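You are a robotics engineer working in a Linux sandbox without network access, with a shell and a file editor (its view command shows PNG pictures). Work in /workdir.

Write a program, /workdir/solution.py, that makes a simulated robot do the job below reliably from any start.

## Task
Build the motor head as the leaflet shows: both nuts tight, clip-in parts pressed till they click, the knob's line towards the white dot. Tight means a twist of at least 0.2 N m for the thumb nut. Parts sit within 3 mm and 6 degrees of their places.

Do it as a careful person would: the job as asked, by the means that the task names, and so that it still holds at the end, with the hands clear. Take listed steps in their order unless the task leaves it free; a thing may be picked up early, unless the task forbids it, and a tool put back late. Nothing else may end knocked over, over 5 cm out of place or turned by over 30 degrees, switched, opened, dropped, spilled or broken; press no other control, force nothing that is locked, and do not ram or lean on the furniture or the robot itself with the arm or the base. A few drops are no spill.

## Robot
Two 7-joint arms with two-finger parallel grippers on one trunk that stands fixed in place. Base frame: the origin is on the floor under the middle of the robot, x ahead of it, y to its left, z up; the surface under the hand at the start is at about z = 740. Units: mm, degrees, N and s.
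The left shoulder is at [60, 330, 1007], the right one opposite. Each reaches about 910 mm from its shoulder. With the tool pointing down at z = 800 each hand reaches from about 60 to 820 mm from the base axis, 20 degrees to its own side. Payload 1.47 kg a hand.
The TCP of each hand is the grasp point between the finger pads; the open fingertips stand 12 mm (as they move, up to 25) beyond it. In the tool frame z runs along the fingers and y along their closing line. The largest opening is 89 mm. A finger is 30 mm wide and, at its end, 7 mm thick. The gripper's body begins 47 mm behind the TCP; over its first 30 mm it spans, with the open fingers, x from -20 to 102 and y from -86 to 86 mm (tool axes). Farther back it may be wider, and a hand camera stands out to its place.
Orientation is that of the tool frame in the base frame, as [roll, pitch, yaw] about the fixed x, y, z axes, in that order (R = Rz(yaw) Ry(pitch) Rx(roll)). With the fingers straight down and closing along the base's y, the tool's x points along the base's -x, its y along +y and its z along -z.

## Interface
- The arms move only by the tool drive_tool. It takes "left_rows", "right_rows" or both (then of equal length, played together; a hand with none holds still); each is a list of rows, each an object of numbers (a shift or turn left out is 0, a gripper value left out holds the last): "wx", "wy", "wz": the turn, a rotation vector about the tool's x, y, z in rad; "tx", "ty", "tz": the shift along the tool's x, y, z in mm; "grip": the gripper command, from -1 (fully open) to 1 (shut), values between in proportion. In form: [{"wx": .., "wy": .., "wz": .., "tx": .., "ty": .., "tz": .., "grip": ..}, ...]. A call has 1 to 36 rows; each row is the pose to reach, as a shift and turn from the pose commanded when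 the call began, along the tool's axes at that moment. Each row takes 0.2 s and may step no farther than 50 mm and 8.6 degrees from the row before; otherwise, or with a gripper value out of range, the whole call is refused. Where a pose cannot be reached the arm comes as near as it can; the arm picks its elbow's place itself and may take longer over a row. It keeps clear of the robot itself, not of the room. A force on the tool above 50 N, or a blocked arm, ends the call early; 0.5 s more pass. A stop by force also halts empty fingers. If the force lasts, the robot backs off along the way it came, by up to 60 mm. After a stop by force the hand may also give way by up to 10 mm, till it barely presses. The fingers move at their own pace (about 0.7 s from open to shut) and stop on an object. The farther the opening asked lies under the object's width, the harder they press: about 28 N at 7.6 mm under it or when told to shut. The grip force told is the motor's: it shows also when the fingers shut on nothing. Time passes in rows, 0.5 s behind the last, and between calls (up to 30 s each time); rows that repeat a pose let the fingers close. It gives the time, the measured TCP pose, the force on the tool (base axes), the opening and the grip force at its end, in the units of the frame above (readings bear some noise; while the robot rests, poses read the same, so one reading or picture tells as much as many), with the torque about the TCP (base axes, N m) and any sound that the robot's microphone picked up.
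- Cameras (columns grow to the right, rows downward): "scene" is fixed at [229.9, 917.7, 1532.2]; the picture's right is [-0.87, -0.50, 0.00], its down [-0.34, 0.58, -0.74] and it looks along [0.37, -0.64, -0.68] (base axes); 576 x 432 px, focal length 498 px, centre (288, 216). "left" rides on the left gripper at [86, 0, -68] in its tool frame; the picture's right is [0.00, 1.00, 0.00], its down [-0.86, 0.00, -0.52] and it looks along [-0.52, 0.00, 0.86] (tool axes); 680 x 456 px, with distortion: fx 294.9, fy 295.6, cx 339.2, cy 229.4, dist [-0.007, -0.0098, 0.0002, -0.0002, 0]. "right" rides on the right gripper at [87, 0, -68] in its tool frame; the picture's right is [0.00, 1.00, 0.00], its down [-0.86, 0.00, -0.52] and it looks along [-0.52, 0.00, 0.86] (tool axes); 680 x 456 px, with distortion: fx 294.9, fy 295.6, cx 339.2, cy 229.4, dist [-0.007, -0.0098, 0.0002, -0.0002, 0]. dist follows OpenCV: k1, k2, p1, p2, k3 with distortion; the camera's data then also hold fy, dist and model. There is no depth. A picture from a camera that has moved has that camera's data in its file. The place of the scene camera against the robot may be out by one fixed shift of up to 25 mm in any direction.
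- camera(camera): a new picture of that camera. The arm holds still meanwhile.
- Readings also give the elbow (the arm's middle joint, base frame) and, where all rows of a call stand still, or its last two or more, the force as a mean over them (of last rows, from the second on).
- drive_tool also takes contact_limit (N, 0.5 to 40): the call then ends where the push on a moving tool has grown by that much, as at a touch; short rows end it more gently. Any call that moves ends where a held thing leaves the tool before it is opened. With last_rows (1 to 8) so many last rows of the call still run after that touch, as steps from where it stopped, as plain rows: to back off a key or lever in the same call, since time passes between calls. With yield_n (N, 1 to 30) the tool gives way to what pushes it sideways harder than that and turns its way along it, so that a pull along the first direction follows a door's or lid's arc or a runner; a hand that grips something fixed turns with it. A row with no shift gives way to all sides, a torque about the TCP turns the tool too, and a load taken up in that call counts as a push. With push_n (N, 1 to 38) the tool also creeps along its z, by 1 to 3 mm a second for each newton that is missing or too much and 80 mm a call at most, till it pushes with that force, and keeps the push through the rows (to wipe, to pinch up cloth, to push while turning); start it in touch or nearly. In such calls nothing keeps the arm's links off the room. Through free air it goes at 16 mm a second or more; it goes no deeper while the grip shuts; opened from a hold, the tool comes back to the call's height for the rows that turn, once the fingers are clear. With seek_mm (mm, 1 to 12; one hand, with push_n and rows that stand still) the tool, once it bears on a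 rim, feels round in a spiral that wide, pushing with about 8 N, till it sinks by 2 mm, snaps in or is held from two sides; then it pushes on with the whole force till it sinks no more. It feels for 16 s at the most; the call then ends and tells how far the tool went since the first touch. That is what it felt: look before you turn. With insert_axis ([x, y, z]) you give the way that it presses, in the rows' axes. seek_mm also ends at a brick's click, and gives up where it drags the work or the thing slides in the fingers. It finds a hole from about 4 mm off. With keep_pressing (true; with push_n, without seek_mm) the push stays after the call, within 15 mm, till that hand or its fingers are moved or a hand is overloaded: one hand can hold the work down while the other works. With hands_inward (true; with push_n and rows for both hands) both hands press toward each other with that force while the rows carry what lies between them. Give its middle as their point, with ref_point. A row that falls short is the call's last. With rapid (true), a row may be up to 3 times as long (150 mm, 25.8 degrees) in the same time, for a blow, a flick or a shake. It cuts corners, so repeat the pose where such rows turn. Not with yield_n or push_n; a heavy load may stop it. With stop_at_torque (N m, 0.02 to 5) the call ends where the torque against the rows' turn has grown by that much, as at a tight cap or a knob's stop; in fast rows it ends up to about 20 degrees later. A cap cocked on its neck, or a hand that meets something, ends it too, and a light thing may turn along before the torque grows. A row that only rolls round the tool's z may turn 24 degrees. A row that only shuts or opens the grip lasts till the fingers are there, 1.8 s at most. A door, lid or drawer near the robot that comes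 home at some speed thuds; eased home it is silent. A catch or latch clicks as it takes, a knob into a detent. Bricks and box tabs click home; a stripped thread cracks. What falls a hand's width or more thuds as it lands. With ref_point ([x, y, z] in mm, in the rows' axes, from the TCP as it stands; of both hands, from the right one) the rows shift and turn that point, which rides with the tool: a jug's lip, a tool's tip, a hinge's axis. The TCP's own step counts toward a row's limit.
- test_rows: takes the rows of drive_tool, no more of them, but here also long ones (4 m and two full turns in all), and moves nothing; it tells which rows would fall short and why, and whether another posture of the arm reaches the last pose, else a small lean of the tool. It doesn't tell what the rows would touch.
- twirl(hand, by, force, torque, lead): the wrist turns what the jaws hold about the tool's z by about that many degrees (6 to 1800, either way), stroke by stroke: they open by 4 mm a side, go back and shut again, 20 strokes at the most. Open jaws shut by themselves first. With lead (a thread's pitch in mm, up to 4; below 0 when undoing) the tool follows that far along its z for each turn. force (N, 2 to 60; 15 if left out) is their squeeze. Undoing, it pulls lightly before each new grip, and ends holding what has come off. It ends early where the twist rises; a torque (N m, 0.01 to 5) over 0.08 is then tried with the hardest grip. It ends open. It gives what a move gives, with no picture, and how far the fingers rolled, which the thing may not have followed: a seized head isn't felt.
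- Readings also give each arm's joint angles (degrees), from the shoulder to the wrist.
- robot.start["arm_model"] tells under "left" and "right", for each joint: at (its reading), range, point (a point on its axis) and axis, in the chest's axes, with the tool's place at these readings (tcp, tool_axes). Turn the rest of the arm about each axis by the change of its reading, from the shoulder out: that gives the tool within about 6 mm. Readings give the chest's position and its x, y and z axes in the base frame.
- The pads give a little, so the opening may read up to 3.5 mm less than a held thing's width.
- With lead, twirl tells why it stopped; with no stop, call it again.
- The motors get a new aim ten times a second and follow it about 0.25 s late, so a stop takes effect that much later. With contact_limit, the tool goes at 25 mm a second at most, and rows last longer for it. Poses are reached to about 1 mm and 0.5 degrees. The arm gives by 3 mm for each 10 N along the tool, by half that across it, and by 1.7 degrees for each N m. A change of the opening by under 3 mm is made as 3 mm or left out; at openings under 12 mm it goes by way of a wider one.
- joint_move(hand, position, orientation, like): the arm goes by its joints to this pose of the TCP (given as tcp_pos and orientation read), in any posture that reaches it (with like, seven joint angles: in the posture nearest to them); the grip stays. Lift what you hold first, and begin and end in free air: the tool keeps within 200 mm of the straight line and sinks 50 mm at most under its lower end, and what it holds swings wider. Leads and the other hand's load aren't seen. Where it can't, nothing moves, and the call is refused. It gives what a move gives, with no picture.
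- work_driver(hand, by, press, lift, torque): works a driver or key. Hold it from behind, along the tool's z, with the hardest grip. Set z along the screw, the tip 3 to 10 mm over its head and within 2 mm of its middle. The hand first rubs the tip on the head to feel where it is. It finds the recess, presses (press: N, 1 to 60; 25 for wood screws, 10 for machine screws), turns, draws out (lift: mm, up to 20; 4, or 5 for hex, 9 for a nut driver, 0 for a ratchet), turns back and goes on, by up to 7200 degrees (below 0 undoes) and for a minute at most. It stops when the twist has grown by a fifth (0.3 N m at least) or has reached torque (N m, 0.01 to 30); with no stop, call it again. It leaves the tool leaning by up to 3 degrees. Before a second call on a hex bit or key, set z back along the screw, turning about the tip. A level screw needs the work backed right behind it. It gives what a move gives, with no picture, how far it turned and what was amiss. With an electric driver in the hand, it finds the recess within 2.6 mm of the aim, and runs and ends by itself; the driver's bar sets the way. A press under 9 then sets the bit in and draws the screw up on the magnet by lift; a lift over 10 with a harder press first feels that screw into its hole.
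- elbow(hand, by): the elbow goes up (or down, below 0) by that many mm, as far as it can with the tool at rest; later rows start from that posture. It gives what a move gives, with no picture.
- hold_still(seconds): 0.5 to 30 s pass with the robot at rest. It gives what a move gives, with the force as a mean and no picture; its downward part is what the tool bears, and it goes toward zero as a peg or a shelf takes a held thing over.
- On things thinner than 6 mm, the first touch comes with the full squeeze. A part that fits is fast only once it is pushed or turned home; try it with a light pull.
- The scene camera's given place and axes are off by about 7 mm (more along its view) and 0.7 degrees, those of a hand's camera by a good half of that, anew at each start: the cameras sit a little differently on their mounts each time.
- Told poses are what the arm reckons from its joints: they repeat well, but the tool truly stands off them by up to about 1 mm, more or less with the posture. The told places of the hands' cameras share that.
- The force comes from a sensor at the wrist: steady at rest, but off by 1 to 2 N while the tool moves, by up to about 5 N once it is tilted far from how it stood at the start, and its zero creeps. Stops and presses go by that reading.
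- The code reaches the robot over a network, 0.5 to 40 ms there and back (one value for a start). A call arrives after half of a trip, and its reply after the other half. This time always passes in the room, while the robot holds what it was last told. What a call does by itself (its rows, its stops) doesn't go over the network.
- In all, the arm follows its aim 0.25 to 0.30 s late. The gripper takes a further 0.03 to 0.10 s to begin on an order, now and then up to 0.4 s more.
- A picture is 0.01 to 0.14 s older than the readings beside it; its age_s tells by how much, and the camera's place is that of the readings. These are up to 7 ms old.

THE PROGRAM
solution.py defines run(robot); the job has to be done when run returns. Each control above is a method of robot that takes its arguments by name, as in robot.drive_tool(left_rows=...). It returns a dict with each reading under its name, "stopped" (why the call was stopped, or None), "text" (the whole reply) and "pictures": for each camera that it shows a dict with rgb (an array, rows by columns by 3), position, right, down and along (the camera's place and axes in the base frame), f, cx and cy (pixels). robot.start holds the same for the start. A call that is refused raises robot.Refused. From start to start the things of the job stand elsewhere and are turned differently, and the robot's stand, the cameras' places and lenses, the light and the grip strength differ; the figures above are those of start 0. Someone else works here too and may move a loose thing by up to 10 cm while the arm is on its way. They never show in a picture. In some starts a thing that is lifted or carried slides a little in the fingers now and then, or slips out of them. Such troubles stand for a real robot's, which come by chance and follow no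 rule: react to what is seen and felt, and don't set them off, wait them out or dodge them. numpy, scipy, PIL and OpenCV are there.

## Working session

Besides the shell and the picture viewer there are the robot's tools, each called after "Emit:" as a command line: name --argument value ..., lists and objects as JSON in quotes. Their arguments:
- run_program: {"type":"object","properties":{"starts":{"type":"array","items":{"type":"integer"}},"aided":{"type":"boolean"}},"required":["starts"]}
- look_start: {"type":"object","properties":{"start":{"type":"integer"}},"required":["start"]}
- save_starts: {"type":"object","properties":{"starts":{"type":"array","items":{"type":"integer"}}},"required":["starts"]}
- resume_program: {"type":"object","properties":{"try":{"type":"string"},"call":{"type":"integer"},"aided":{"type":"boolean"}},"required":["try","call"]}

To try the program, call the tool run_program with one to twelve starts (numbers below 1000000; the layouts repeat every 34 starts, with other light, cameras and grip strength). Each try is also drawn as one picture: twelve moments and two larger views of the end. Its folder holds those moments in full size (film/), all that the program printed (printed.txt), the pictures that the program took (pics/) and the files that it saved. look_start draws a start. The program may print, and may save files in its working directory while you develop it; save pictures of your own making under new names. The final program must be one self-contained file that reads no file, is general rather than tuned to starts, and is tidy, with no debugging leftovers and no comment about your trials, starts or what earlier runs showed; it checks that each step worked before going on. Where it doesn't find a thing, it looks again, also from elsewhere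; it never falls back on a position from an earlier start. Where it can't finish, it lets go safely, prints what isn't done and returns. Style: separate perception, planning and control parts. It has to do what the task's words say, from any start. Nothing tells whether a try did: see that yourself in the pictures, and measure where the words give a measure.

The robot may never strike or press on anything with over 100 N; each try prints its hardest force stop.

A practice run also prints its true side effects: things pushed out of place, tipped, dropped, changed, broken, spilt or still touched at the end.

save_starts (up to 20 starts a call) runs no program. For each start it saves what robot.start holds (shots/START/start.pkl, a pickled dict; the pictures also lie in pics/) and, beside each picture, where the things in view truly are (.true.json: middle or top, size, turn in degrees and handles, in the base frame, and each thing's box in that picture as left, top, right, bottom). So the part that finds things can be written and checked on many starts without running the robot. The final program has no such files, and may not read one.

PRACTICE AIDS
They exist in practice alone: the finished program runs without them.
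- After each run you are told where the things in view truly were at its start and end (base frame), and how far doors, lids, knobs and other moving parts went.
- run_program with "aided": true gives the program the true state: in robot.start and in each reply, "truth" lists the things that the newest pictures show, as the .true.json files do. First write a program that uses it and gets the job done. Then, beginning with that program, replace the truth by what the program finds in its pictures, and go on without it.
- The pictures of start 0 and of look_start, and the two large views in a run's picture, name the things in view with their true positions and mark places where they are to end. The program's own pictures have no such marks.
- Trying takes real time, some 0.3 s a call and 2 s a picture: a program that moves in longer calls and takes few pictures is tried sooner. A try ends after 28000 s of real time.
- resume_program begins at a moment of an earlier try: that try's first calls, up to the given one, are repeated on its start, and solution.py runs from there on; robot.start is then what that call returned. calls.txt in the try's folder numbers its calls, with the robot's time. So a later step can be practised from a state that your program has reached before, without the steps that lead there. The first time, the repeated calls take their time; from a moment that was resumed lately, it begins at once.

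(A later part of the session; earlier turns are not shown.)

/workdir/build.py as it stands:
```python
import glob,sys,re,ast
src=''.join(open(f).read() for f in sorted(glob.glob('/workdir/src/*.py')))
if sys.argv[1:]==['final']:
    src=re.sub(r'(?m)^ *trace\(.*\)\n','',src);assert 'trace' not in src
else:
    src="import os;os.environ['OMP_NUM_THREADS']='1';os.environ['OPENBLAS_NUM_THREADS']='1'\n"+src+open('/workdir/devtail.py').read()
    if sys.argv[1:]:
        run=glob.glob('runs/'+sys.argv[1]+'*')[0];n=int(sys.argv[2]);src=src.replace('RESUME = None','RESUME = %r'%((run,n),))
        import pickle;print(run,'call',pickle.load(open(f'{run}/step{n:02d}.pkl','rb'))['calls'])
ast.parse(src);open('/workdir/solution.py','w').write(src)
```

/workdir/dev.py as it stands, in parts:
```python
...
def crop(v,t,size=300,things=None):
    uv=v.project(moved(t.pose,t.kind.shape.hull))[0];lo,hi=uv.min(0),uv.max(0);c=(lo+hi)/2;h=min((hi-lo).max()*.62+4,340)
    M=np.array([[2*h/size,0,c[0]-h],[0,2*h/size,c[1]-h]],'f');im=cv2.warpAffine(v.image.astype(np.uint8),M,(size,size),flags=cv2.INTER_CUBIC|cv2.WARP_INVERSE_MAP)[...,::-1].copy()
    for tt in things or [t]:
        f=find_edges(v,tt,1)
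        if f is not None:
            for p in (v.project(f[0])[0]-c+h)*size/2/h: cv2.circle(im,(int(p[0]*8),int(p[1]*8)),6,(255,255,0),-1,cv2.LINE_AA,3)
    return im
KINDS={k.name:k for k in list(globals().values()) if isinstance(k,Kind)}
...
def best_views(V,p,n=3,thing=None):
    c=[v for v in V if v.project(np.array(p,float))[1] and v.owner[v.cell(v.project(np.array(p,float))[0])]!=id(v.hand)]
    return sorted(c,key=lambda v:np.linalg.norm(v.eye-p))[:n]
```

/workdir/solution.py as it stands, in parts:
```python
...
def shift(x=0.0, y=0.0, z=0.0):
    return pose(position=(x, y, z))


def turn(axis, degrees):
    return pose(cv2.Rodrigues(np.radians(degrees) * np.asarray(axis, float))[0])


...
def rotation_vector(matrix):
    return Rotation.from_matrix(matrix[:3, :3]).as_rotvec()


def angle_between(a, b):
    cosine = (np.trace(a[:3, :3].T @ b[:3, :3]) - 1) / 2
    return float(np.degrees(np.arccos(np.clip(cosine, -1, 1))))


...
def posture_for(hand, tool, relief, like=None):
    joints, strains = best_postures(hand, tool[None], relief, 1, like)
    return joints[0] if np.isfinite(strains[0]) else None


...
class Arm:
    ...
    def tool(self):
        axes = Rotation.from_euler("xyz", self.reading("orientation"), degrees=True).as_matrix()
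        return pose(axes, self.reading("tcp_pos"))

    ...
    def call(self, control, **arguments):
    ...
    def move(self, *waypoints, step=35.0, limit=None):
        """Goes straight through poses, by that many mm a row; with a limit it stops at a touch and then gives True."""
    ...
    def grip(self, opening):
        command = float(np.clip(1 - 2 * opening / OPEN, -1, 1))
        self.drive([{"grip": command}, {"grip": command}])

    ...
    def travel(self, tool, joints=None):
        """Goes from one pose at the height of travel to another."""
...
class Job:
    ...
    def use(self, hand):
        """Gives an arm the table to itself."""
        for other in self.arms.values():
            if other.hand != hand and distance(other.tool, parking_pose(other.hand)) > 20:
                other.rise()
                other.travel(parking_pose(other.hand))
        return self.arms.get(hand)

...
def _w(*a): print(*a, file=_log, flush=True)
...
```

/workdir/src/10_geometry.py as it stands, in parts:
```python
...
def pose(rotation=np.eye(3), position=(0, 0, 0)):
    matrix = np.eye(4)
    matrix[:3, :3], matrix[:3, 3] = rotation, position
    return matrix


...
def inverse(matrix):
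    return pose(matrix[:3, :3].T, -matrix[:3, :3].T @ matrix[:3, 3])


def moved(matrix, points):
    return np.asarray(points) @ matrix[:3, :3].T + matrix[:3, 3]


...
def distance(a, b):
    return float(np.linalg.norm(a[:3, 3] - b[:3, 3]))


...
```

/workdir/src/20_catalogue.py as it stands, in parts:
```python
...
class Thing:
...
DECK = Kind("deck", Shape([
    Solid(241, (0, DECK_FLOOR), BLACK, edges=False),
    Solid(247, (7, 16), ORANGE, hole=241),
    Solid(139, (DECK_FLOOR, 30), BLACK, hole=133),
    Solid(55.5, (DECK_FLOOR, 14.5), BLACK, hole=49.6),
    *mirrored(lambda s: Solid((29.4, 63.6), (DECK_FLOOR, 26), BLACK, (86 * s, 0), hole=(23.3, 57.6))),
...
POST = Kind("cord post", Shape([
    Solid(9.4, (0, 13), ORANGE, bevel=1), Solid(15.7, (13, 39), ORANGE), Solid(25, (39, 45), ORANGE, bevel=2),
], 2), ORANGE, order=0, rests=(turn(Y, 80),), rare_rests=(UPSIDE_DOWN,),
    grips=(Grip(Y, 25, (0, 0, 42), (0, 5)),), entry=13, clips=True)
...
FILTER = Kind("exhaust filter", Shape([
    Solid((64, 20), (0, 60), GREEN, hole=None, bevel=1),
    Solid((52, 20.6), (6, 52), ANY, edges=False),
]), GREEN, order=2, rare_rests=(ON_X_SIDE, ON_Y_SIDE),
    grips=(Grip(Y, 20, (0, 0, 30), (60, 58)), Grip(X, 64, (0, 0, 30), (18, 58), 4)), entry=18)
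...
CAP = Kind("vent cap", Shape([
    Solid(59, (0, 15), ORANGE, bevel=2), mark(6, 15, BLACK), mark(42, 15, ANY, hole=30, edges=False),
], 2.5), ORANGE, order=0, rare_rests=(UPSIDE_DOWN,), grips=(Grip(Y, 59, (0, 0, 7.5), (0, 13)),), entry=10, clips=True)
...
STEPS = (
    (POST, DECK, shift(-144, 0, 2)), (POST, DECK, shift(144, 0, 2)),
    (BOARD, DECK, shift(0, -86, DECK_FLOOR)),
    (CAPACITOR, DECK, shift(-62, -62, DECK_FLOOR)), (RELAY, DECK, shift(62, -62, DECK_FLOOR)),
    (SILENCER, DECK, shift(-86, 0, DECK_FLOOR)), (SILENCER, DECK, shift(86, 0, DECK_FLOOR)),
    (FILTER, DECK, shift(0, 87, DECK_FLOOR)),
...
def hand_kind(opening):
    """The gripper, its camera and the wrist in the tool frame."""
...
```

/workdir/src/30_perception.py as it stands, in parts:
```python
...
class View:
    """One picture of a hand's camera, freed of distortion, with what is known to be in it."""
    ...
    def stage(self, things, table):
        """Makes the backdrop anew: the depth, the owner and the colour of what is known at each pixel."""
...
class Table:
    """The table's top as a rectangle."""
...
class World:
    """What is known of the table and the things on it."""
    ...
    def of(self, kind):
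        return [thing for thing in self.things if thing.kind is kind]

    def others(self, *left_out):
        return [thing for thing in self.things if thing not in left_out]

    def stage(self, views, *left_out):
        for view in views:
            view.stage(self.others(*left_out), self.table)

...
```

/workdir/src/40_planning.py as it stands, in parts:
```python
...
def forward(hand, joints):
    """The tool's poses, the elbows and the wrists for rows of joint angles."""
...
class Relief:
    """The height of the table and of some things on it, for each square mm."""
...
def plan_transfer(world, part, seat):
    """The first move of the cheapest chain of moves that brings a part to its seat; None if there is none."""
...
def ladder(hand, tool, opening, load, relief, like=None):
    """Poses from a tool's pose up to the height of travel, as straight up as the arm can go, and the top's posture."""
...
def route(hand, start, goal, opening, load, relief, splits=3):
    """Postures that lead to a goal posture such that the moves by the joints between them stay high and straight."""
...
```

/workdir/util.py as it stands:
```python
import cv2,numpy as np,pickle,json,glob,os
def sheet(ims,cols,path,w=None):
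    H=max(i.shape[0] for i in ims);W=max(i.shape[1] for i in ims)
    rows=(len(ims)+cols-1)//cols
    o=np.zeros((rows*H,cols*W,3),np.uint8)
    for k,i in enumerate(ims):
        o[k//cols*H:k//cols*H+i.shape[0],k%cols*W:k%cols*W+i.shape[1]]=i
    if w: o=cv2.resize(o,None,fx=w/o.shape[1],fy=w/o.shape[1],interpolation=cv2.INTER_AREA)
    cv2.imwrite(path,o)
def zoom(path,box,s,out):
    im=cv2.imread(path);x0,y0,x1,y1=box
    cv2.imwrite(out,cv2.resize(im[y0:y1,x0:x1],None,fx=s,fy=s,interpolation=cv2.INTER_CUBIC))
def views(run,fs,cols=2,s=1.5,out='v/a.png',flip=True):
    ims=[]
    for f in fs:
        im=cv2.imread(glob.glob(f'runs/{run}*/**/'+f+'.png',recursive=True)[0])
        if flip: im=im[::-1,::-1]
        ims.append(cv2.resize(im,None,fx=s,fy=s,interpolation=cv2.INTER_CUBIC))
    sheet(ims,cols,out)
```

```bash
cd /workdir && tail -32 runs/015_start36/log.txt | cut -c1-220; grep -o 'dq[0-9]*' runs/015_start3*/log.txt | sed 's/.*dq//' | tr '\n' ' '
```

```text
  #29 37s r joint dq1 p[ 479.2 -285.2 1007.3] F[-0.2 -0.1 -0.5] w88.8  
  #30 camera
 find leaflet q2.9 s0.40 [946.55 128.35 871.09]
 find exhaust filter q2.8 s0.35 [ 597.41 -141.98  770.  ]
 find motor q2.9 s0.57 [717.19 -27.78 796.5 ]
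 find exhaust filter q2.7 s0.33 [ 593.69 -144.76  770.  ]
 find motor q3.0 s0.61 [718.11 -28.6  796.5 ]
 find vent cap None
 find vent cap None
STEP 0 cord post call 30 sim 37 cpu 23
TRANSFER cord post [521.43 549.97 749.44] lean 80 left cost6 tilt 20>60 w25 gap0.0 seat
  #31 64s r joint dq2 p[ 269.4 -619.6 1079.9] F[0.1 0.2 0. ] w88.8  
  #32 64s l drive 2r grip=-1.00  p[ 270.   620.1 1079.9] F[ 0.  -0.1  0. ] w88.8  left joints allow a turn about the tool's z of: [250.0, -240.0]
  #33 67s l joint dq7 p[518.9 530.4 937.6] F[ 0.1  0.  -0.1] w88.8  
  #34 camera
 track cord post q5.5 s0.80 d[ 0.08 -0.43  0.  ] r[-0.    0.   -0.02] i001_cord_post
  #35 69s l drive 7r tx=43.62 ty=-0.20 tz=118.15  p[519.  529.4 811.2] F[ 0.1 -0.1  0. ] w88.8  left joints allow a turn about the tool's z of: [90.0, -330.0]
  #36 camera
 track cord post q5.6 s0.62 d[-0.09  0.35  0.  ] r[-0.   -0.   -0.44] i002_cord_post
  #37 71s l drive 2r grip=0.21  p[519.2 529.6 811.4] F[ 0.  -0.1  0.1] w34.8  left joints allow a turn about the tool's z of: [90.0, -330.0]
  #38 72s l drive 2r tx=-0.78 ty=0.69 tz=0.01 wz=0.01  p[518.1 530.1 811.5] F[0. 0. 0.] w34.8  left joints allow a turn about the tool's z of: [90.0, -330.0]
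  #39 73s l drive 2r tx=-0.42 ty=-0.46 tz=-0.01  p[519.5 531.3 811.6] F[ 0.2 -0.2  0. ] w34.8  left joints allow a turn about the tool's z of: [90.0, -330.0]
  #40 74s l drive 2r tx=0.92 ty=0.75 tz=-0.39 wz=-0.00  p[518.4 530.2 811.9] F[0.1 0.  0. ] w34.8  left joints allow a turn about the tool's z of: [90.0, -330.0]
  #41 76s l drive 9r tx=12.38 ty=-0.12 tz=35.13 contact_limit=5 p[518.2 530.5 775.2] F[ 0.2 -0.2  0. ] w34.8  left joints allow a turn about the tool's z of: [100.0, -330.0]
  #42 77s l drive 4r tx=1.24 ty=-0.42 tz=3.32 contact_limit=5 p[518.6 530.3 771.6] F[ 0.  -0.1  0.1] w34.8  left joints allow a turn about the tool's z of: [100.0, -330.0]
  #43 78s l drive 2r grip=1.00  p[518.6 530.3 771.6] F[-0.1 -0.1  0.2] w25.2  left joints allow a turn about the tool's z of: [100.0, -330.0]
  #44 80s l drive 4r tx=-6.87 tz=-18.78  p[518.5 530.  791.5] F[ 0.  -0.1 -0.2] w25.2  left joints allow a turn about the tool's z of: [90.0, -330.0]
  #45 82s l drive 9r tx=-55.36 tz=-151.29  p[518.7 530.5 952.7] F[ 0.1  0.  -0.2] w25.2  left joints allow a turn about the tool's z of: [70.0, -270.0]
  #46 camera
 hand cord post q4.8 s0.59 d[0.07 0.07 0.36] r[0.01 0.18 0.01]; q4.7 s0.60 d[-0.6  -0.08  0.91] r[ 0.   -0.13  0.01]; i003_hand
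  #47 84s l joint dq4 p[596.6 449.4 971.2] F[-0.2 -0.1  0.1] w25.2  
END sim 84 cpu 25
3 2 2 0 1 1 0 1 2 1 2 1 0 5 1 2 7 4 2 1 2 0 0 2 2 5 2 1 1 2 0 4 2 2 2 1 2 1 2 3 1 1 1 1 2 1 1 1 0 3 3 2 6 4 
```

```bash
cd /workdir && cat >> dev.py <<'E'
def restore(d):
    W=World()
    for h,c in d['cams'].items(): W.cameras[h].offset,W.cameras[h].pivot,W.cameras[h].table_tone=c
    if d['table']: W.table=Table(*d['table'])
    for n,p,s in d['things']:
        W.things.append(Thing(KINDS[n],p))
        if s is not None: W.seats[W.things[-1]]=s
    return W
def rundir(r): return sorted(glob.glob('/workdir/runs/'+r+'*'))[0]
def shot(r,n,W=None):
    d=pickle.load(open(rundir(r)+'/c%04d.pkl'%n,'rb'));W=W or restore(d['world']);p=dict(d['pic']);p['rgb']=cv2.imdecode(p['rgb'],1)
    return W,View(p,W.cameras[d['hand']],Thing(hand_kind(d['opening']),d['tool'])),d
def step(r,n): return restore(pickle.load(open(rundir(r)+'/step%02d.pkl'%n,'rb')))
def first_views(r,W):
    return [shot(r,int(f[-8:-4]),W)[1] for f in sorted(glob.glob(rundir(r)+'/c0*.pkl'))[:13]]
E
rm -f v/*.png; ./py - <<'E'
from dev import *
for r in ('015_start36','015_start38'):
    W=step(r,0);goal=W.of(DECK)[0].pose@STEPS[0][2]
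    part=min(W.of(POST),key=lambda t:distance(t.pose,goal));tr=plan_transfer(W,part,goal);rel=Relief(W.others(part))
    load=moved(inverse(tr.take)@part.pose,POST.shape.hull)
    r1,q1=ladder('left',tr.take,25,load,rel);r2,q2=ladder('left',tr.put,25,load,rel)
    st=route('left',q1,q2,25,load,rel);print(q1)
    for a,b in zip([q1]+st,st):
        T,E,Wr=forward('left',a+np.linspace(0,1,11)[:,None]*(b-a));print(b,T[-1,:3,3],'minz',T[:,2,3].min().round(),'wrist',Wr[-1],'elbow',E[-1])
W=step('015_start36',0);V=first_views('015_start36',W);f=W.of(FILTER)[0];W.stage(V)
sheet([crop(v,f) for v in best_views(V,f.centre,5)],5,'v/a.png')
print([ (t.kind.name,t.centre) for t in load_(36).things if t.kind is CAP] if 0 else '')
E
```

```text
[ -10.49    1.14   -6.54  121.48  -23.33   51.13 -101.  ]
[ -8.43  -2.19  -4.44 133.35 -13.96  15.35 -52.  ] [596.2  450.41 970.66] minz 951.0 wrist [ 401.27  408.35 1134.72] elbow [ 100.04  340.04 1301.79]
[-11.73   9.09   2.35 142.19 -15.29 -31.8    8.  ] [637.55 373.46 966.73] minz 963.0 wrist [ 386.19  384.2  1024.95] elbow [ 156.46  347.84 1288.04]
[-21.46   7.51  -6.1  114.24  23.42  49.81 108.  ]
[-28.19  -1.23   2.59 133.98 -36.7    8.45  89.  ] [574.11 550.64 975.06] minz 948.0 wrist [ 375.97  481.31 1125.46] elbow [ 101.81  349.72 1301.05]
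[-38.36   7.24   3.75 142.5  -66.5  -42.18  32.  ] [563.8  430.18 966.73] minz 965.0 wrist [ 330.15  516.93 1034.31] elbow [ 131.85  382.49 1291.05]
```

View /workdir/v/a.png

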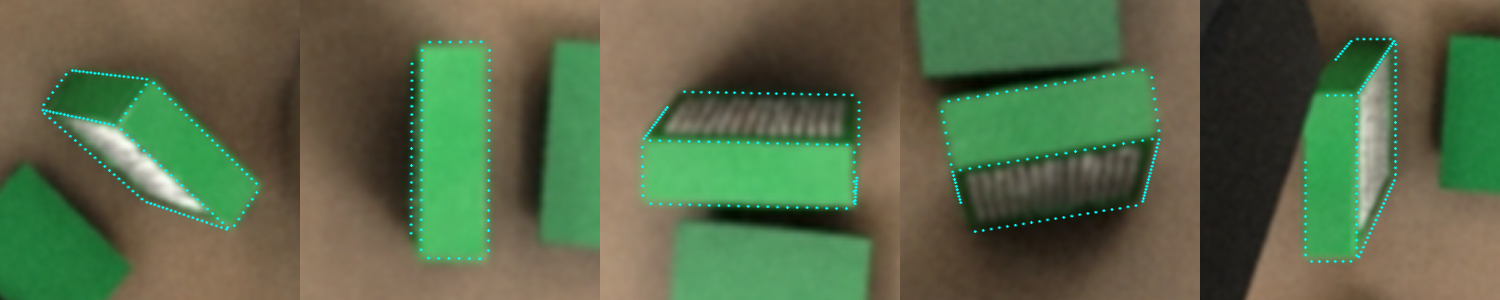

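```bash
cd /workdir && ./py build.py && cat >> solution.py <<'E'

def run(robot):
    job=Job(robot);arm=job.use('left');rel=Relief([])
    def jm(q):
        T=forward('left',np.array(q,float))[0]
        try:
            arm.call('joint_move',hand='left',position=T[:3,3].tolist(),orientation=Rotation.from_matrix(T[:3,:3]).as_euler('xyz',degrees=True).tolist(),like=list(map(float,q)))
            _w('ok',q,arm.joints)
        except Setback as e:
            _w('REF',q,e)
            c=inverse(arm.tool)@T
            try: _w(robot.test_rows(left_rows=[dict(zip(("tx","ty","tz","wx","wy","wz"),map(float,[*c[:3,3],*rotation_vector(c)])))])['text'][:500])
            except Exception as e: _w(e)
    base=[-8.43,-2.19,-4.44,125,-13.96,15.35,-52.]
    for q in ([-11.73,9.09,2.35,132.19,-15.29,-10,8],[-11.73,9.09,2.35,132.19,-15.29,-20,8],[-11.73,9.09,2.35,132.19,-15.29,-32,8],[-11.73,9.09,2.35,132.19,-15.29,-32,90],[-11.73,9.09,2.35,132.19,-15.29,-32,150],[-11.73,9.09,2.35,132.19,-15.29,-55,90],[-11.73,9.09,2.35,142.19,-15.29,-10,8],[-11,9,0,125,70,30,0],[-11,9,0,125,90,-30,0],[-11,30,0,60,0,135,0],[-11,30,0,60,0,135,140]):
        jm(base);jm(q)
    jm([-10.49,1.14,-6.54,121.48,-23.33,51.13,-101.])
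    def still(n=2):
        out=[]
        for k in range(n):
            arm.readings.update(robot.hold_still(seconds=.5));out.append(arm.tool[:3,3]-p0)
        return out
    p0=arm.tool[:3,3].copy();c=np.zeros(3);_w('start',*still(4))
    for d,n in [((0,0,-30),3),((1,0,0),1),((1,0,0),1),((-1,0,0),1),((-1,0,0),1),((0,1,0),1),((0,1,0),1),((0,-1,0),1),((0,-1,0),1),((.4,0,0),1),((.4,0,0),1),((.4,0,0),1),((0,0,0),1),((0,0,-10),8),((0,0,10),3),((0,0,-10),8),((0,0,10),3),((0,0,-10),8),((20,0,0),3),((-20,0,0),3),((0,20,0),3),((0,-20,0),3)]:
        l=arm.tool[:3,:3].T@np.array(d,float);c+=d
        arm.readings.update(robot.drive_tool(left_rows=[dict(zip(('tx','ty','tz'),map(float,l*(k+1)/n))) for k in range(n)]))
        _w(d,'err',arm.tool[:3,3]-p0-c,*[s-c for s in still()],arm.joints)
E
./py - <<'E'
from dev import *
W=load(36,False);print([t.centre for t in W.of(CAP)],[t.centre for t in step('015_start36',0).of(CAP)],W.table,step('015_start36',0).table)
E
```

```text
[array([513.97, 704.97, 747.5 ])] [] Table(low=array([ 425., -443.]), high=array([1183.,  903.])) Table(low=array([ 425., -443.]), high=array([1183.,  667.]))
```

Emit:
run_program --starts '[36]' --aided true

```text
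start 36: the program ran to its end; ended at 144 s after 94 calls; force stops 0; side effects: none; picture: runs/016_start36/film.png
truly, at the start (base frame, mm): head deck middle [656.0, 230.0, 818.0], turned -90.0 degrees; motor gasket middle [827.0, -218.0, 745.0], turned 112.0 degrees; built motor middle [718.0, -28.0, 796.0], turned -84.0 degrees; motor mount middle [473.0, 93.0, 747.0], turned -50.0 degrees; exhaust filter middle [598.0, -124.0, 770.0], turned 180.0 degrees; head cover middle [712.0, 591.0, 814.0], turned -83.0 degrees; air filter pad middle [532.0, 467.0, 747.0], turned -159.0 degrees; silencer block middle [592.0, 11.0, 773.0], turned 68.0 degrees; silencer block middle [690.0, -272.0, 773.0], turned -148.0 degrees; cord post middle [521.0, 550.0, 749.0], turned 82.0 degrees; cord post middle [440.0, 501.0, 749.0], turned 47.0 degrees; speed board middle [598.0, -187.0, 748.0], turned 175.0 degrees; round capacitor middle [440.0, 215.0, 751.0], turned 24.0 degrees; square relay middle [678.0, -204.0, 751.0], turned -123.0 degrees; thumb nut middle [433.0, 283.0, 749.0], turned -90.0 degrees; thumb nut middle [455.0, -221.0, 749.0], turned -79.0 degrees
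truly, at the end (base frame, mm): head deck middle [656.0, 230.0, 818.0], turned -90.0 degrees; motor gasket middle [827.0, -218.0, 745.0], turned 112.0 degrees; built motor middle [718.0, -28.0, 796.0], turned -84.0 degrees; motor mount middle [473.0, 93.0, 747.0], turned -50.0 degrees; exhaust filter middle [598.0, -124.0, 770.0], turned 180.0 degrees; head cover middle [712.0, 591.0, 814.0], turned -83.0 degrees; air filter pad middle [532.0, 467.0, 747.0], turned -159.0 degrees; silencer block middle [592.0, 11.0, 773.0], turned 68.0 degrees; silencer block middle [690.0, -272.0, 773.0], turned -148.0 degrees; cord post middle [521.0, 550.0, 749.0], turned 82.0 degrees; cord post middle [440.0, 501.0, 749.0], turned 47.0 degrees; speed board middle [598.0, -187.0, 748.0], turned 175.0 degrees; round capacitor middle [440.0, 215.0, 751.0], turned 24.0 degrees; square relay middle [678.0, -204.0, 751.0], turned -123.0 degrees; thumb nut middle [433.0, 283.0, 749.0], turned -90.0 degrees; thumb nut middle [455.0, -221.0, 749.0], turned -79.0 degrees
```

```bash
cd /workdir && grep -v '^  #\|^ok \[-8.43' runs/016_start36/log.txt | cut -c1-420
```

```text
ok [-11.73, 9.09, 2.35, 132.19, -15.29, -10, 8] [-12.6   9.    5.1 132.6  -4.9  -9.9  -1.2]
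ok [-11.73, 9.09, 2.35, 132.19, -15.29, -20, 8] [-12.2   9.1   3.7 132.4 -11.8 -19.9   5. ]
ok [-11.73, 9.09, 2.35, 132.19, -15.29, -32, 8] [-12.    9.1   3.  132.3 -14.6 -31.9   7.4]
ok [-11.73, 9.09, 2.35, 132.19, -15.29, -32, 90] [-14.6   9.2   5.5 132.2 -14.9 -32.   89.4]
ok [-11.73, 9.09, 2.35, 132.19, -15.29, -32, 150] [-17.8   9.3   8.8 132.1 -14.5 -31.8 148.5]
ok [-11.73, 9.09, 2.35, 132.19, -15.29, -55, 90] [-73.2  64.4 102.1 131.4  18.5 -56.6   2.3]
ok [-11.73, 9.09, 2.35, 142.19, -15.29, -10, 8] [-13.8   9.1   6.2 142.7  -5.5 -10.3  -0.4]
ok [-11, 9, 0, 125, 70, 30, 0] [-11.6   9.1   0.7 125.1  70.1  29.9   0.1]
ok [-11, 9, 0, 125, 90, -30, 0] [ -6.6   9.   -4.5 125.3  89.7 -29.5   0.7]
ok [-11, 30, 0, 60, 0, 135, 0] [-10.   29.8  -1.5  60.3   0.4 134.7  -0.7]
ok [-11, 30, 0, 60, 0, 135, 140] [ -7.7  30.1  -5.2  60.    1.5 135.  138.2]
ok [-10.49, 1.14, -6.54, 121.48, -23.33, 51.13, -101.0] [ -14.7    1.4   -2.1  121.2  -23.6   51.5 -100.5]
start [0. 0. 0.] [0. 0. 0.] [0. 0. 0.] [0. 0. 0.]
(0, 0, -30) err [-0.5  0.1  0.1] [-0.4  0.1  0.1] [-0.4  0.1  0.1] [-14.8   3.5  -2.4 123.6 -25.1  47.1 -98.5]
(1, 0, 0) err [-0.8  1.1  0.1] [-0.8  1.   0.1] [-0.8  1.   0.1] [-14.9   3.7  -2.5 123.5 -25.   47.1 -98.6]
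(1, 0, 0) err [-0.9  0.2  0.2] [-1.   0.3  0.2] [-1.   0.3  0.2] [-14.8   3.8  -2.4 123.4 -25.   47.2 -98.5]
(-1, 0, 0) err [0.  0.3 0.2] [0.  0.3 0.2] [0.  0.3 0.2] [-14.8   3.8  -2.4 123.4 -25.   47.2 -98.5]
(-1, 0, 0) err [ 0.1  1.2 -0.1] [ 0.2  1.  -0.1] [0.2 1.  0. ] [-14.9   3.7  -2.5 123.5 -25.   47.1 -98.6]
(0, 1, 0) err [-0.7  0.7  0.1] [-0.6  0.6  0.1] [-0.6  0.6  0.1] [-14.9   3.6  -2.5 123.6 -25.1  47.  -98.7]
(0, 1, 0) err [-0.1  0.7  0.4] [-0.1  0.5  0.4] [-0.1  0.5  0.4] [-15.    3.7  -2.6 123.5 -25.   47.  -98.8]
(0, -1, 0) err [-0.8  0.4  0.1] [-0.7  0.5  0.1] [-0.8  0.5  0.1] [-14.9   3.6  -2.5 123.6 -25.1  47.  -98.7]
(0, -1, 0) err [-0.3  0.8  0. ] [-0.6  0.6  0.1] [-0.6  0.6  0.1] [-14.8   3.5  -2.5 123.7 -25.1  47.1 -98.5]
(0.4, 0, 0) err [-1.   0.6  0.1] [-1.   0.6  0.1] [-1.   0.6  0.1] [-14.8   3.5  -2.5 123.7 -25.1  47.1 -98.5]
(0.4, 0, 0) err [0.2 0.6 0.1] [0.1 0.6 0.1] [0.1 0.6 0.1] [-14.8   3.8  -2.5 123.4 -25.   47.1 -98.5]
(0.4, 0, 0) err [-0.3  0.6  0.1] [-0.3  0.6  0.1] [-0.3  0.6  0.1] [-14.8   3.8  -2.5 123.4 -25.   47.1 -98.5]
(0, 0, 0) err [-0.3  0.6  0.1] [-0.3  0.6  0.1] [-0.3  0.6  0.1] [-14.8   3.8  -2.5 123.4 -25.   47.1 -98.5]
(0, 0, -10) err [-0.1  0.7  0.3] [0.  0.7 0.5] [0.  0.7 0.5] [-14.9   4.6  -2.6 124.  -25.6  45.7 -97.8]
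(0, 0, 10) err [-0.3  0.8  0. ] [-0.3  0.8  0.1] [-0.2  0.8  0.1] [-14.8   3.8  -2.5 123.4 -25.   47.1 -98.6]
(0, 0, -10) err [-0.4  1.1  0.2] [-0.4  1.   0.4] [-0.4  1.   0.3] [-14.8   4.6  -2.6 124.1 -25.6  45.7 -97.8]
(0, 0, 10) err [ 0.2 -0.1  0.4] [-0.8  0.7  0.5] [-0.7  0.7  0.5] [-14.8   3.7  -2.5 123.4 -25.   47.2 -98.6]
(0, 0, -10) err [-0.3  0.8 -0.2] [-0.2  0.8  0.1] [-0.2  0.8  0. ] [-14.8   4.7  -2.6 124.  -25.6  45.7 -97.8]
(20, 0, 0) err [-0.4  0.6  0.4] [-0.4  0.4  0.3] [-0.4  0.4  0.3] [-14.4   8.   -2.2 119.8 -25.1  46.8 -97.6]
(-20, 0, 0) err [-0.8  1.   0.6] [-0.3  0.7  0.7] [-0.3  0.7  0.7] [-14.8   4.6  -2.6 124.  -25.5  45.8 -97.8]
(0, 20, 0) err [-0.2  1.   0.5] [-0.4  0.7  0.5] [-0.4  0.7  0.5] [ -16.1    5.6   -3.7  122.9  -25.2   45.  -100.3]
(0, -20, 0) err [0.  0.7 0.7] [0.1 0.9 0.6] [0.1 1.  0.6] [-14.7   4.7  -2.7 123.9 -25.5  45.8 -97.9]
```

```bash
cd /workdir && ./py build.py && cat >> solution.py <<'E'

def run(robot):
    job=Job(robot);arm=job.use('left');rel=Relief([])
    def jm(q):
        T=forward('left',np.array(q,float))[0];c=inverse(arm.tool)@T
        t=robot.test_rows(left_rows=[dict(zip(("tx","ty","tz","wx","wy","wz"),map(float,[*c[:3,3],*rotation_vector(c)])))])['text'][:300].replace('\n',' ')
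        try:
            arm.call('joint_move',hand='left',position=T[:3,3].tolist(),orientation=Rotation.from_matrix(T[:3,:3]).as_euler('xyz',degrees=True).tolist(),like=list(map(float,q)))
            _w('ok',q,arm.joints,t)
        except Setback as e:
            _w('REF',q,e,t)
    base=[-8.43,-2.19,-4.44,133.35,-13.96,15.35,-52.]
    for q in ([-11.73,9.09,2.35,142.19,-15.29,-31.8,8],[-11.73,9.09,2.35,142.19,-15.29,-20,8],[-11.73,9.09,2.35,137,-15.29,-31.8,8],[-11.73,9.09,2.35,132.19,-15.29,-45,8],[-11.73,9.09,2.35,110,-15.29,-45,8],[-11.73,9.09,2.35,110,-15.29,-65,8],[-11.73,30,2.35,142.19,-15.29,-45,8],[-38.36,7.24,3.75,142.5,-66.5,-42.18,32.]):
        jm(base);jm(q)
    _w(robot.start['arm_model']['left'])
E
```

```text
(no output)
```

Emit:
run_program --starts '[36]' --aided true

```text
start 36: the program ran to its end; ended at 36 s after 33 calls; force stops 0; side effects: none; picture: runs/017_start36/film.png
truly, at the start (base frame, mm): head deck middle [656.0, 230.0, 818.0], turned -90.0 degrees; motor gasket middle [827.0, -218.0, 745.0], turned 112.0 degrees; built motor middle [718.0, -28.0, 796.0], turned -84.0 degrees; motor mount middle [473.0, 93.0, 747.0], turned -50.0 degrees; exhaust filter middle [598.0, -124.0, 770.0], turned 180.0 degrees; head cover middle [712.0, 591.0, 814.0], turned -83.0 degrees; air filter pad middle [532.0, 467.0, 747.0], turned -159.0 degrees; silencer block middle [592.0, 11.0, 773.0], turned 68.0 degrees; silencer block middle [690.0, -272.0, 773.0], turned -148.0 degrees; cord post middle [521.0, 550.0, 749.0], turned 82.0 degrees; cord post middle [440.0, 501.0, 749.0], turned 47.0 degrees; speed board middle [598.0, -187.0, 748.0], turned 175.0 degrees; round capacitor middle [440.0, 215.0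, 751.0], turned 24.0 degrees; square relay middle [678.0, -204.0, 751.0], turned -123.0 degrees; thumb nut middle [433.0, 283.0, 749.0], turned -90.0 degrees; thumb nut middle [455.0, -221.0, 749.0], turned -79.0 degrees
truly, at the end (base frame, mm): head deck middle [656.0, 230.0, 818.0], turned -90.0 degrees; motor gasket middle [827.0, -218.0, 745.0], turned 112.0 degrees; built motor middle [718.0, -28.0, 796.0], turned -84.0 degrees; motor mount middle [473.0, 93.0, 747.0], turned -50.0 degrees; exhaust filter middle [598.0, -124.0, 770.0], turned 180.0 degrees; head cover middle [712.0, 591.0, 814.0], turned -83.0 degrees; air filter pad middle [532.0, 467.0, 747.0], turned -159.0 degrees; silencer block middle [592.0, 11.0, 773.0], turned 68.0 degrees; silencer block middle [690.0, -272.0, 773.0], turned -148.0 degrees; cord post middle [521.0, 550.0, 749.0], turned 82.0 degrees; cord post middle [440.0, 501.0, 749.0], turned 47.0 degrees; speed board middle [598.0, -187.0, 748.0], turned 175.0 degrees; round capacitor middle [440.0, 215.0, 751.0], turned 24.0 degrees; square relay middle [678.0, -204.0, 751.0], turned -123.0 degrees; thumb nut middle [433.0, 283.0, 749.0], turned -90.0 degrees; thumb nut middle [455.0, -221.0, 749.0], turned -79.0 degrees
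```

```bash
cd /workdir && grep -v '^  #\|^ok \[-8.43' runs/017_start36/log.txt | cut -c1-1200
```

```text
ok [-11.73, 9.09, 2.35, 142.19, -15.29, -31.8, 8] [-11.1   9.1   1.5 142.1 -15.9 -31.8   8.7] every row is in reach
ok [-11.73, 9.09, 2.35, 142.19, -15.29, -20, 8] [-11.8   9.    2.9 142.3 -13.4 -19.9   6.4] every row is in reach
ok [-11.73, 9.09, 2.35, 137, -15.29, -31.8, 8] [-12.6   9.1   3.2 137.  -15.2 -31.8   7.9] every row is in reach
ok [-11.73, 9.09, 2.35, 132.19, -15.29, -45, 8] [ 44.1  17.4 -61.8 130.2 -25.9 -49.   30.1] every row is in reach
ok [-11.73, 9.09, 2.35, 110, -15.29, -45, 8] [ -8.7   9.   -1.2 110.  -15.9 -45.    9.2] every row is in reach
ok [-11.73, 9.09, 2.35, 110, -15.29, -65, 8] [ -9.1   9.   -0.6 110.  -15.1 -65.1   8.6] every row is in reach
REF [-8.43, -2.19, -4.44, 133.35, -13.96, 15.35, -52.0] joint_move was refused: it found no way there; nothing moved every row is in reach
ok [-11.73, 30, 2.35, 142.19, -15.29, -45, 8] [-12.2  29.9   2.6 142.  -15.7 -44.8   8.1] every row is in reach
ok [-38.36, 7.24, 3.75, 142.5, -66.5, -42.18, 32.0] [-33.5   7.3  -1.3 142.5 -66.5 -42.8  32.4] every row is in reach
{'at': [67.1, -40.04, -38.45, 126.47, -23.65, 87.08, -143.0], 'range': [[-175.0, 175.0], [-116.0, 118.0], [-175.0, 175.0], [-3.0, 181.0], [-175.0, 175.0], [-95.0, 178.0], [-175.0, 175.0]], 'point': [[60.0, 330.0, 0.0], [60.0, 330.0, 0.0], [-13.4, 503.6, 224.3], [29.0, 487.3, 250.8], [323.5, 303.8, 304.6], [323.5, 303.8, 304.6], [384.3, 258.0, 207.7]], 'axis': [[0.0, 0.0, -1.0], [0.9212, 0.3892, 0.0], [0.2504, -0.5926, -0.7656], [0.5362, 0.7433, -0.4], [-0.7971, 0.6018, 0.05], [0.6026, 0.798, 0.0007], [-0.0012, 0.0, 1.0]], 'slides': [False, False, False, False, False, False, False], 'tcp': [384.4, 258.0, 57.9], 'tool_axes': [[-1.0, 0.001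, -0.0012], [0.001, 1.0, 0.0], [0.0012, 0.0, -1.0]]}
```

```bash
cd /workdir && ./py build.py && cat >> solution.py <<'E'

def run(robot):
    job=Job(robot);W=job.world
    c,t,th=pickle.load(open('/workdir/worlds/36.pkl','rb'));W.table=Table(*t);W.things=[Thing(KINDS[n],p) for n,p in th]
    arm=job.use('left');rel=Relief(W.things);rng=np.random.default_rng(1);goals=[]
    arm.grip(25)
    while len(goals)<26:
        T=shift(rng.uniform(400,750),rng.uniform(0,650),790)@turn(Z,rng.uniform(0,360))@turn(X,180)@turn(Y,rng.choice([0,15,30,45,60,60,-15,-30]))
        if T[2,0]<-.3 or posture_for('left',T,rel) is None: continue
        r,q=ladder('left',T,25,arm.load,rel);goals.append((r[-1],q))
    arm.travel(*goals[0])
    for mode in ('rows','jm'):
      for T,q in goals[1:]+goals[:1]:
        st=route('left',arm.joints,q,25,arm.load,rel);t0=_n['t'];q0=arm.joints
        try:
            if mode=='jm': arm.travel(T,q)
            else:
                path=[]
                for a,b in zip([arm.joints]+st,st):
                    n=int(np.abs(b-a).max()/6)+1;path+=list(forward('left',a+np.linspace(0,1,n+1)[1:,None]*(b-a))[0])
                arm.move(*path[:-1],T,step=49)
            _w('R',mode,len(st),'%.0fs'%(_n['t']-t0),'err %.1f %.1f'%(distance(arm.tool,T),angle_between(arm.tool,T)),q.round(),(arm.joints-q).round())
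        except Setback as e: _w('R',mode,len(st),e,q0.round(),np.round(st))
E
```

```text
(no output)
```

Emit:
run_program --starts '[36]' --aided true

```text
start 36: the program ran to its end; ended at 329 s after 92 calls; force stops 0; side effects: none; picture: runs/018_start36/film.png
truly, at the start (base frame, mm): head deck middle [656.0, 230.0, 818.0], turned -90.0 degrees; motor gasket middle [827.0, -218.0, 745.0], turned 112.0 degrees; built motor middle [718.0, -28.0, 796.0], turned -84.0 degrees; motor mount middle [473.0, 93.0, 747.0], turned -50.0 degrees; exhaust filter middle [598.0, -124.0, 770.0], turned 180.0 degrees; head cover middle [712.0, 591.0, 814.0], turned -83.0 degrees; air filter pad middle [532.0, 467.0, 747.0], turned -159.0 degrees; silencer block middle [592.0, 11.0, 773.0], turned 68.0 degrees; silencer block middle [690.0, -272.0, 773.0], turned -148.0 degrees; cord post middle [521.0, 550.0, 749.0], turned 82.0 degrees; cord post middle [440.0, 501.0, 749.0], turned 47.0 degrees; speed board middle [598.0, -187.0, 748.0], turned 175.0 degrees; round capacitor middle [440.0, 215.0, 751.0], turned 24.0 degrees; square relay middle [678.0, -204.0, 751.0], turned -123.0 degrees; thumb nut middle [433.0, 283.0, 749.0], turned -90.0 degrees; thumb nut middle [455.0, -221.0, 749.0], turned -79.0 degrees
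truly, at the end (base frame, mm): head deck middle [656.0, 230.0, 818.0], turned -90.0 degrees; motor gasket middle [827.0, -218.0, 745.0], turned 112.0 degrees; built motor middle [718.0, -28.0, 796.0], turned -84.0 degrees; motor mount middle [473.0, 93.0, 747.0], turned -50.0 degrees; exhaust filter middle [598.0, -124.0, 770.0], turned 180.0 degrees; head cover middle [712.0, 591.0, 814.0], turned -83.0 degrees; air filter pad middle [532.0, 467.0, 747.0], turned -159.0 degrees; silencer block middle [592.0, 11.0, 773.0], turned 68.0 degrees; silencer block middle [690.0, -272.0, 773.0], turned -148.0 degrees; cord post middle [521.0, 550.0, 749.0], turned 82.0 degrees; cord post middle [440.0, 501.0, 749.0], turned 47.0 degrees; speed board middle [598.0, -187.0, 748.0], turned 175.0 degrees; round capacitor middle [440.0, 215.0, 751.0], turned 24.0 degrees; square relay middle [678.0, -204.0, 751.0], turned -123.0 degrees; thumb nut middle [433.0, 283.0, 749.0], turned -90.0 degrees; thumb nut middle [455.0, -221.0, 749.0], turned -79.0 degrees
```

```bash
cd /workdir && grep -v '^  #' runs/018_start36/log.txt | sed 's/\. */ /g; s/  */ /g'| cut -c1-200
```

```text
R rows 1 3s err 1 9 0 5 [-2 16 -3 98 2 81 5 ] [-10 -1 12 1 -3 -1 2 ]
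R rows 1 5s err 1 3 0 4 [ 13 21 5 93 -15 75 -53 ] [-15 2 18 -1 -6 2 4 ]
R rows 2 9s err 1 2 0 2 [ 34 15 -1 118 122 -55 -61 ] [ 81 58 -98 25 -71 96 91 ]
R rows 5 10s err 0 5 0 2 [ -31 -5 32 133 55 65 -120 ] [ 144 17 -147 -1 5 6 -3 ]
R rows 3 9s err 1 1 0 2 [ 94 25 -110 166 -42 -54 38 ] [ 28 25 -4 -7 174 91 -139 ]
R rows 3 10s err 1 4 0 4 [ -2 35 -41 80 5 97 143 ] [ 17 25 -42 -2 30 9 -22 ]
R rows 4 21s err 1 9 0 2 [ -44 27 33 90 -15 68 -147 ] [ 42 -2 -53 -0 24 -1 -15 ]
R rows 1 3s err 1 3 0 2 [ 28 47 -2 55 -8 66 -140 ] [ 4 0 -7 0 5 -0 -2 ]
R rows 3 10s err 2 0 0 2 [ -19 13 -29 125 -124 -68 45 ] [ 65 -88 -46 23 89 120 -97 ]
R rows 3 8s err 0 5 0 2 [-11 30 3 109 -96 -51 49 ] [ 27 3 -32 -0 10 -13 0 ]
R rows 2 7s err 1 4 0 4 [ 9 22 -0 123 86 -50 -41 ] [ 67 33 -79 15 -33 48 60 ]
R rows 4 9s err 0 3 0 4 [ -7 37 3 69 -17 77 -77 ] [ 28 7 -46 -0 31 -0 -16 ]
R rows 2 6s err 1 4 0 4 [ 18 30 5 82 -17 59 59 ] [ 45 17 -68 -1 50 5 -27 ]
R rows 2 5s err 2 3 0 2 [-31 36 4 76 30 62 -85 ] [ 26 6 -42 -3 27 12 -11 ]
R rows 1 4s err 2 4 0 3 [ 21 24 -1 95 44 81 -123 ] [ 9 0 -11 -0 4 3 -2 ]
R rows 2 17s err 2 2 0 1 [ -5 35 -0 79 -46 77 112 ] [ 44 28 -75 2 63 -11 -34 ]
R rows 3 9s err 0 7 0 2 [-18 16 -4 103 13 49 -42 ] [ 33 4 -37 -1 16 3 -10 ]
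R rows 1 3s err 0 4 0 2 [ 28 -4 -21 122 -9 74 -27 ] [ 9 -0 -8 -0 -1 0 0 ]
R rows 1 6s err 1 8 0 2 [ 15 40 0 72 44 83 -114 ] [ 5 0 -8 -0 4 2 -1 ]
R rows 1 5s err 2 9 0 4 [-17 56 -2 36 1 88 -59 ] [ 9 4 -32 -3 28 3 -8 ]
R rows 3 10s err 0 8 0 1 [ 15 23 -5 122 107 -63 -40 ] [ 8 1 -8 -0 2 3 -1 ]
R rows 2 8s err 1 8 0 3 [ 18 27 1 96 57 35 -86 ] [-1 0 1 -0 -1 0 1 ]
R rows 1 4s err 1 3 0 5 [ 9 7 -0 112 16 65 -110 ] [ 4 0 -4 0 1 -0 -0 ]
R rows 4 11s err 0 8 0 4 [-74 26 111 167 55 -63 -37 ] [ 2 -95 -45 2 -108 7 127 ]
R rows 2 10s err 51 0 27 4 [ 18 26 -2 87 28 82 -123 ] [-177 -89 139 -61 -143 -178 203 ]
R rows 3 11s err 601 5 126 5 [-31 40 -1 62 6 93 20 ] [-120 -81 69 -33 -106 -140 124 ]
R jm 3 7s err 0 7 0 4 [-2 16 -3 98 2 81 5 ] [-1 0 1 -0 -0 0 -0 ]
R jm 1 3s err 0 6 0 1 [ 13 21 5 93 -15 75 -53 ] [-2 0 2 -0 -1 0 0 ]
R jm 2 5s err 0 9 0 3 [ 34 15 -1 118 122 -55 -61 ] [-1 -0 1 0 -0 0 0 ]
R jm 2 4s err 0 6 0 4 [ -31 -5 32 133 55 65 -120 ] [ 3 -0 -3 0 -0 -0 -0 ]
R jm 4 8s err 0 6 0 1 [ 94 25 -110 166 -42 -54 38 ] [-1 0 0 -0 -1 -0 1 ]
R jm 2 5s err 1 0 0 1 [ -2 35 -41 80 5 97 143 ] [-0 0 -0 -0 0 0 -0 ]
R jm 2 7s err 0 7 0 3 [ -44 27 33 90 -15 68 -147 ] [ 2 -0 -3 -0 2 0 -1 ]
R jm 1 2s err 1 1 0 3 [ 28 47 -2 55 -8 66 -140 ] [-1 -0 2 0 -2 0 1 ]
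R jm 3 7s err 0 4 0 2 [ -19 13 -29 125 -124 -68 45 ] [ 1 -0 -1 0 0 0 -0 ]
R jm 1 2s err 1 4 0 2 [-11 30 3 109 -96 -51 49 ] [ 0 0 -0 -0 -0 -1 0 ]
R jm 2 6s err 0 8 0 3 [ 9 22 -0 123 86 -50 -41 ] [ 1 -0 -1 0 -0 0 0 ]
R jm 2 4s err 0 7 0 1 [ -7 37 3 69 -17 77 -77 ] [ 0 0 -0 -0 0 0 -0 ]
R jm 1 4s err 0 4 0 2 [ 18 30 5 82 -17 59 59 ] [ 1 -0 -1 0 1 -0 -0 ]
R jm 1 4s err 0 8 0 2 [-31 36 4 76 30 62 -85 ] [-1 -0 1 0 -1 -1 0 ]
R jm 1 2s err 1 8 0 2 [ 21 24 -1 95 44 81 -123 ] [-2 -0 2 0 -1 -0 0 ]
R jm 2 6s err 0 4 0 2 [ -5 35 -0 79 -46 77 112 ] [ 0 0 -1 -0 0 -0 -0 ]
R jm 2 4s err 0 5 0 2 [-18 16 -4 103 13 49 -42 ] [-1 0 1 -0 -1 0 0 ]
R jm 1 2s err 0 5 0 3 [ 28 -4 -21 122 -9 74 -27 ] [-10 -0 10 0 1 -0 -0 ]
R jm 1 3s err 0 4 0 2 [ 15 40 0 72 44 83 -114 ] [-2 0 3 -0 -2 -0 1 ]
R jm 1 3s err 1 6 0 2 [-17 56 -2 36 1 88 -59 ] [ 0 0 -0 -0 -0 0 0 ]
R jm 3 7s err 0 3 0 3 [ 15 23 -5 122 107 -63 -40 ] [ 0 -0 -0 -0 0 0 -0 ]
R jm 2 4s err 0 7 0 3 [ 18 27 1 96 57 35 -86 ] [-1 0 1 -0 -1 -0 1 ]
R jm 1 2s err 0 5 0 4 [ 9 7 -0 112 16 65 -110 ] [ 4 -0 -4 0 1 -0 -1 ]
R jm 4 joint_move was refused: it found no way there; nothing moved [ 12 7 -4 112 17 65 -111 ] [[-30 -16 42 139 52 34 -82 ]
 [-34 -30 51 150 54 23 -52 ]
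 [-36 -39 56 155 55 19 -39 ]
 [-74 26 111 167 55 -63 -37 ]]
R jm 1 2s err 0 7 0 3 [ 18 26 -2 87 28 82 -123 ] [-1 -0 2 0 -0 -0 0 ]
R jm 1 4s err 0 7 0 2 [-31 40 -1 62 6 93 20 ] [ 1 0 -2 -0 1 0 -0 ]
```

```bash
cd /workdir && tail -3 runs/015_start36/calls.txt; ./py build.py && cat >> solution.py <<'E'

def run(robot):
    job=Job(robot);arm=job.arms['left']
    arm.call('hold_still',seconds=.5);_w(arm.joints)
    def jm(q,like=True):
        T=forward('left',np.array(q,float))[0];c=inverse(arm.tool)@T
        t=robot.test_rows(left_rows=[dict(zip(("tx","ty","tz","wx","wy","wz"),map(float,[*c[:3,3],*rotation_vector(c)])))])['text'][:300].replace('\n',' ')
        try:
            arm.call('joint_move',hand='left',position=T[:3,3].tolist(),orientation=Rotation.from_matrix(T[:3,:3]).as_euler('xyz',degrees=True).tolist(),**(dict(like=list(map(float,q))) if like else {}))
            _w('ok',q,arm.joints,t);return True
        except Setback as e:
            _w('REF',q,t)
    base=[-8.43,-2.19,-4.44,133.35,-13.96,15.35,-52.];g=[-11.73,9.09,2.35,142.19,-15.29,-31.8,8]
    for k in range(4):
        if jm(g): jm(base)
    if jm(g,False): jm(base)
    for q in ([-11.73,9.09,2.35,142.19,-15.29,-20,8],[-11.73,9.09,2.35,142.19,-15.29,-10,8],[-11.73,9.09,2.35,137,-15.29,-31.8,8],[-11.73,9.09,2.35,110,-15.29,-45,8],[-11.73,9.09,2.35,142.19,-15.29,-31.8,-52]):
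        if jm(q): jm(base)
E
```

```text
45 82.2 s drive_tool
46 82.2 s camera
47 84.2 s joint_move
```

Emit:
resume_program --try "runs/015_start36" --call 47 --aided true

```text
start 36: the program ran to its end; ended at 93 s after 25 calls; force stops 0; side effects: mh post0 is still touched; picture: runs/019_start36/film.png
truly, at the start (base frame, mm): head deck middle [656.0, 230.0, 818.0], turned -90.0 degrees; motor gasket middle [827.0, -218.0, 745.0], turned 112.0 degrees; built motor middle [718.0, -28.0, 796.0], turned -84.0 degrees; motor mount middle [473.0, 93.0, 747.0], turned -50.0 degrees; exhaust filter middle [598.0, -124.0, 770.0], turned 180.0 degrees; head cover middle [712.0, 591.0, 814.0], turned -83.0 degrees; air filter pad middle [532.0, 467.0, 747.0], turned -159.0 degrees; silencer block middle [592.0, 11.0, 773.0], turned 68.0 degrees; silencer block middle [690.0, -272.0, 773.0], turned -148.0 degrees; cord post middle [521.0, 550.0, 749.0], turned 82.0 degrees; cord post middle [440.0, 501.0, 749.0], turned 47.0 degrees; speed board middle [598.0, -187.0, 748.0], turned 175.0 degrees; round capacitor middle [440.0, 215.0, 751.0], turned 24.0 degrees; square relay middle [678.0, -204.0, 751.0], turned -123.0 degrees; thumb nut middle [433.0, 283.0, 749.0], turned -90.0 degrees; thumb nut middle [455.0, -221.0, 749.0], turned -79.0 degrees
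truly, at the end (base frame, mm): head deck middle [656.0, 230.0, 818.0], turned -90.0 degrees; motor gasket middle [827.0, -218.0, 745.0], turned 112.0 degrees; built motor middle [718.0, -28.0, 796.0], turned -84.0 degrees; motor mount middle [473.0, 93.0, 747.0], turned -50.0 degrees; exhaust filter middle [598.0, -124.0, 770.0], turned 180.0 degrees; head cover middle [712.0, 591.0, 814.0], turned -83.0 degrees; air filter pad middle [532.0, 467.0, 747.0], turned -159.0 degrees; silencer block middle [592.0, 11.0, 773.0], turned 68.0 degrees; silencer block middle [690.0, -272.0, 773.0], turned -148.0 degrees; cord post middle [605.0, 465.0, 946.0], turned 163.0 degrees; cord post middle [440.0, 501.0, 749.0], turned 47.0 degrees; speed board middle [598.0, -187.0, 748.0], turned 175.0 degrees; round capacitor middle [440.0, 215.0, 751.0], turned 24.0 degrees; square relay middle [678.0, -204.0, 751.0], turned -123.0 degrees; thumb nut middle [433.0, 283.0, 749.0], turned -90.0 degrees; thumb nut middle [455.0, -221.0, 749.0], turned -79.0 degrees
```

```bash
cd /workdir && grep -v '^  #' runs/019_start36/log.txt | cut -c1-250
```

```text
[-11.2  -2.2  -1.5 133.2 -12.5  15.6 -53.6]
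REF [-11.73, 9.09, 2.35, 142.19, -15.29, -31.8, 8] every row is in reach
REF [-11.73, 9.09, 2.35, 142.19, -15.29, -31.8, 8] every row is in reach
REF [-11.73, 9.09, 2.35, 142.19, -15.29, -31.8, 8] every row is in reach
REF [-11.73, 9.09, 2.35, 142.19, -15.29, -31.8, 8] every row is in reach
REF [-11.73, 9.09, 2.35, 142.19, -15.29, -31.8, 8] every row is in reach
REF [-11.73, 9.09, 2.35, 142.19, -15.29, -20, 8] every row is in reach
ok [-11.73, 9.09, 2.35, 142.19, -15.29, -10, 8] [-11.9   9.1   3.2 142.5 -12.1 -10.4   4.9] every row is in reach
ok [-8.43, -2.19, -4.44, 133.35, -13.96, 15.35, -52.0] [-15.6  -2.3   2.8 133.4 -12.9  15.1 -52.8] every row is in reach
REF [-11.73, 9.09, 2.35, 137, -15.29, -31.8, 8] every row is in reach
REF [-11.73, 9.09, 2.35, 110, -15.29, -45, 8] every row is in reach
ok [-11.73, 9.09, 2.35, 142.19, -15.29, -31.8, -52] [-10.7   9.2   1.3 142.2 -15.2 -31.9 -52. ] every row is in reach
ok [-8.43, -2.19, -4.44, 133.35, -13.96, 15.35, -52.0] [-12.5  -2.2  -0.3 133.2 -14.2  15.7 -51.5] every row is in reach
```

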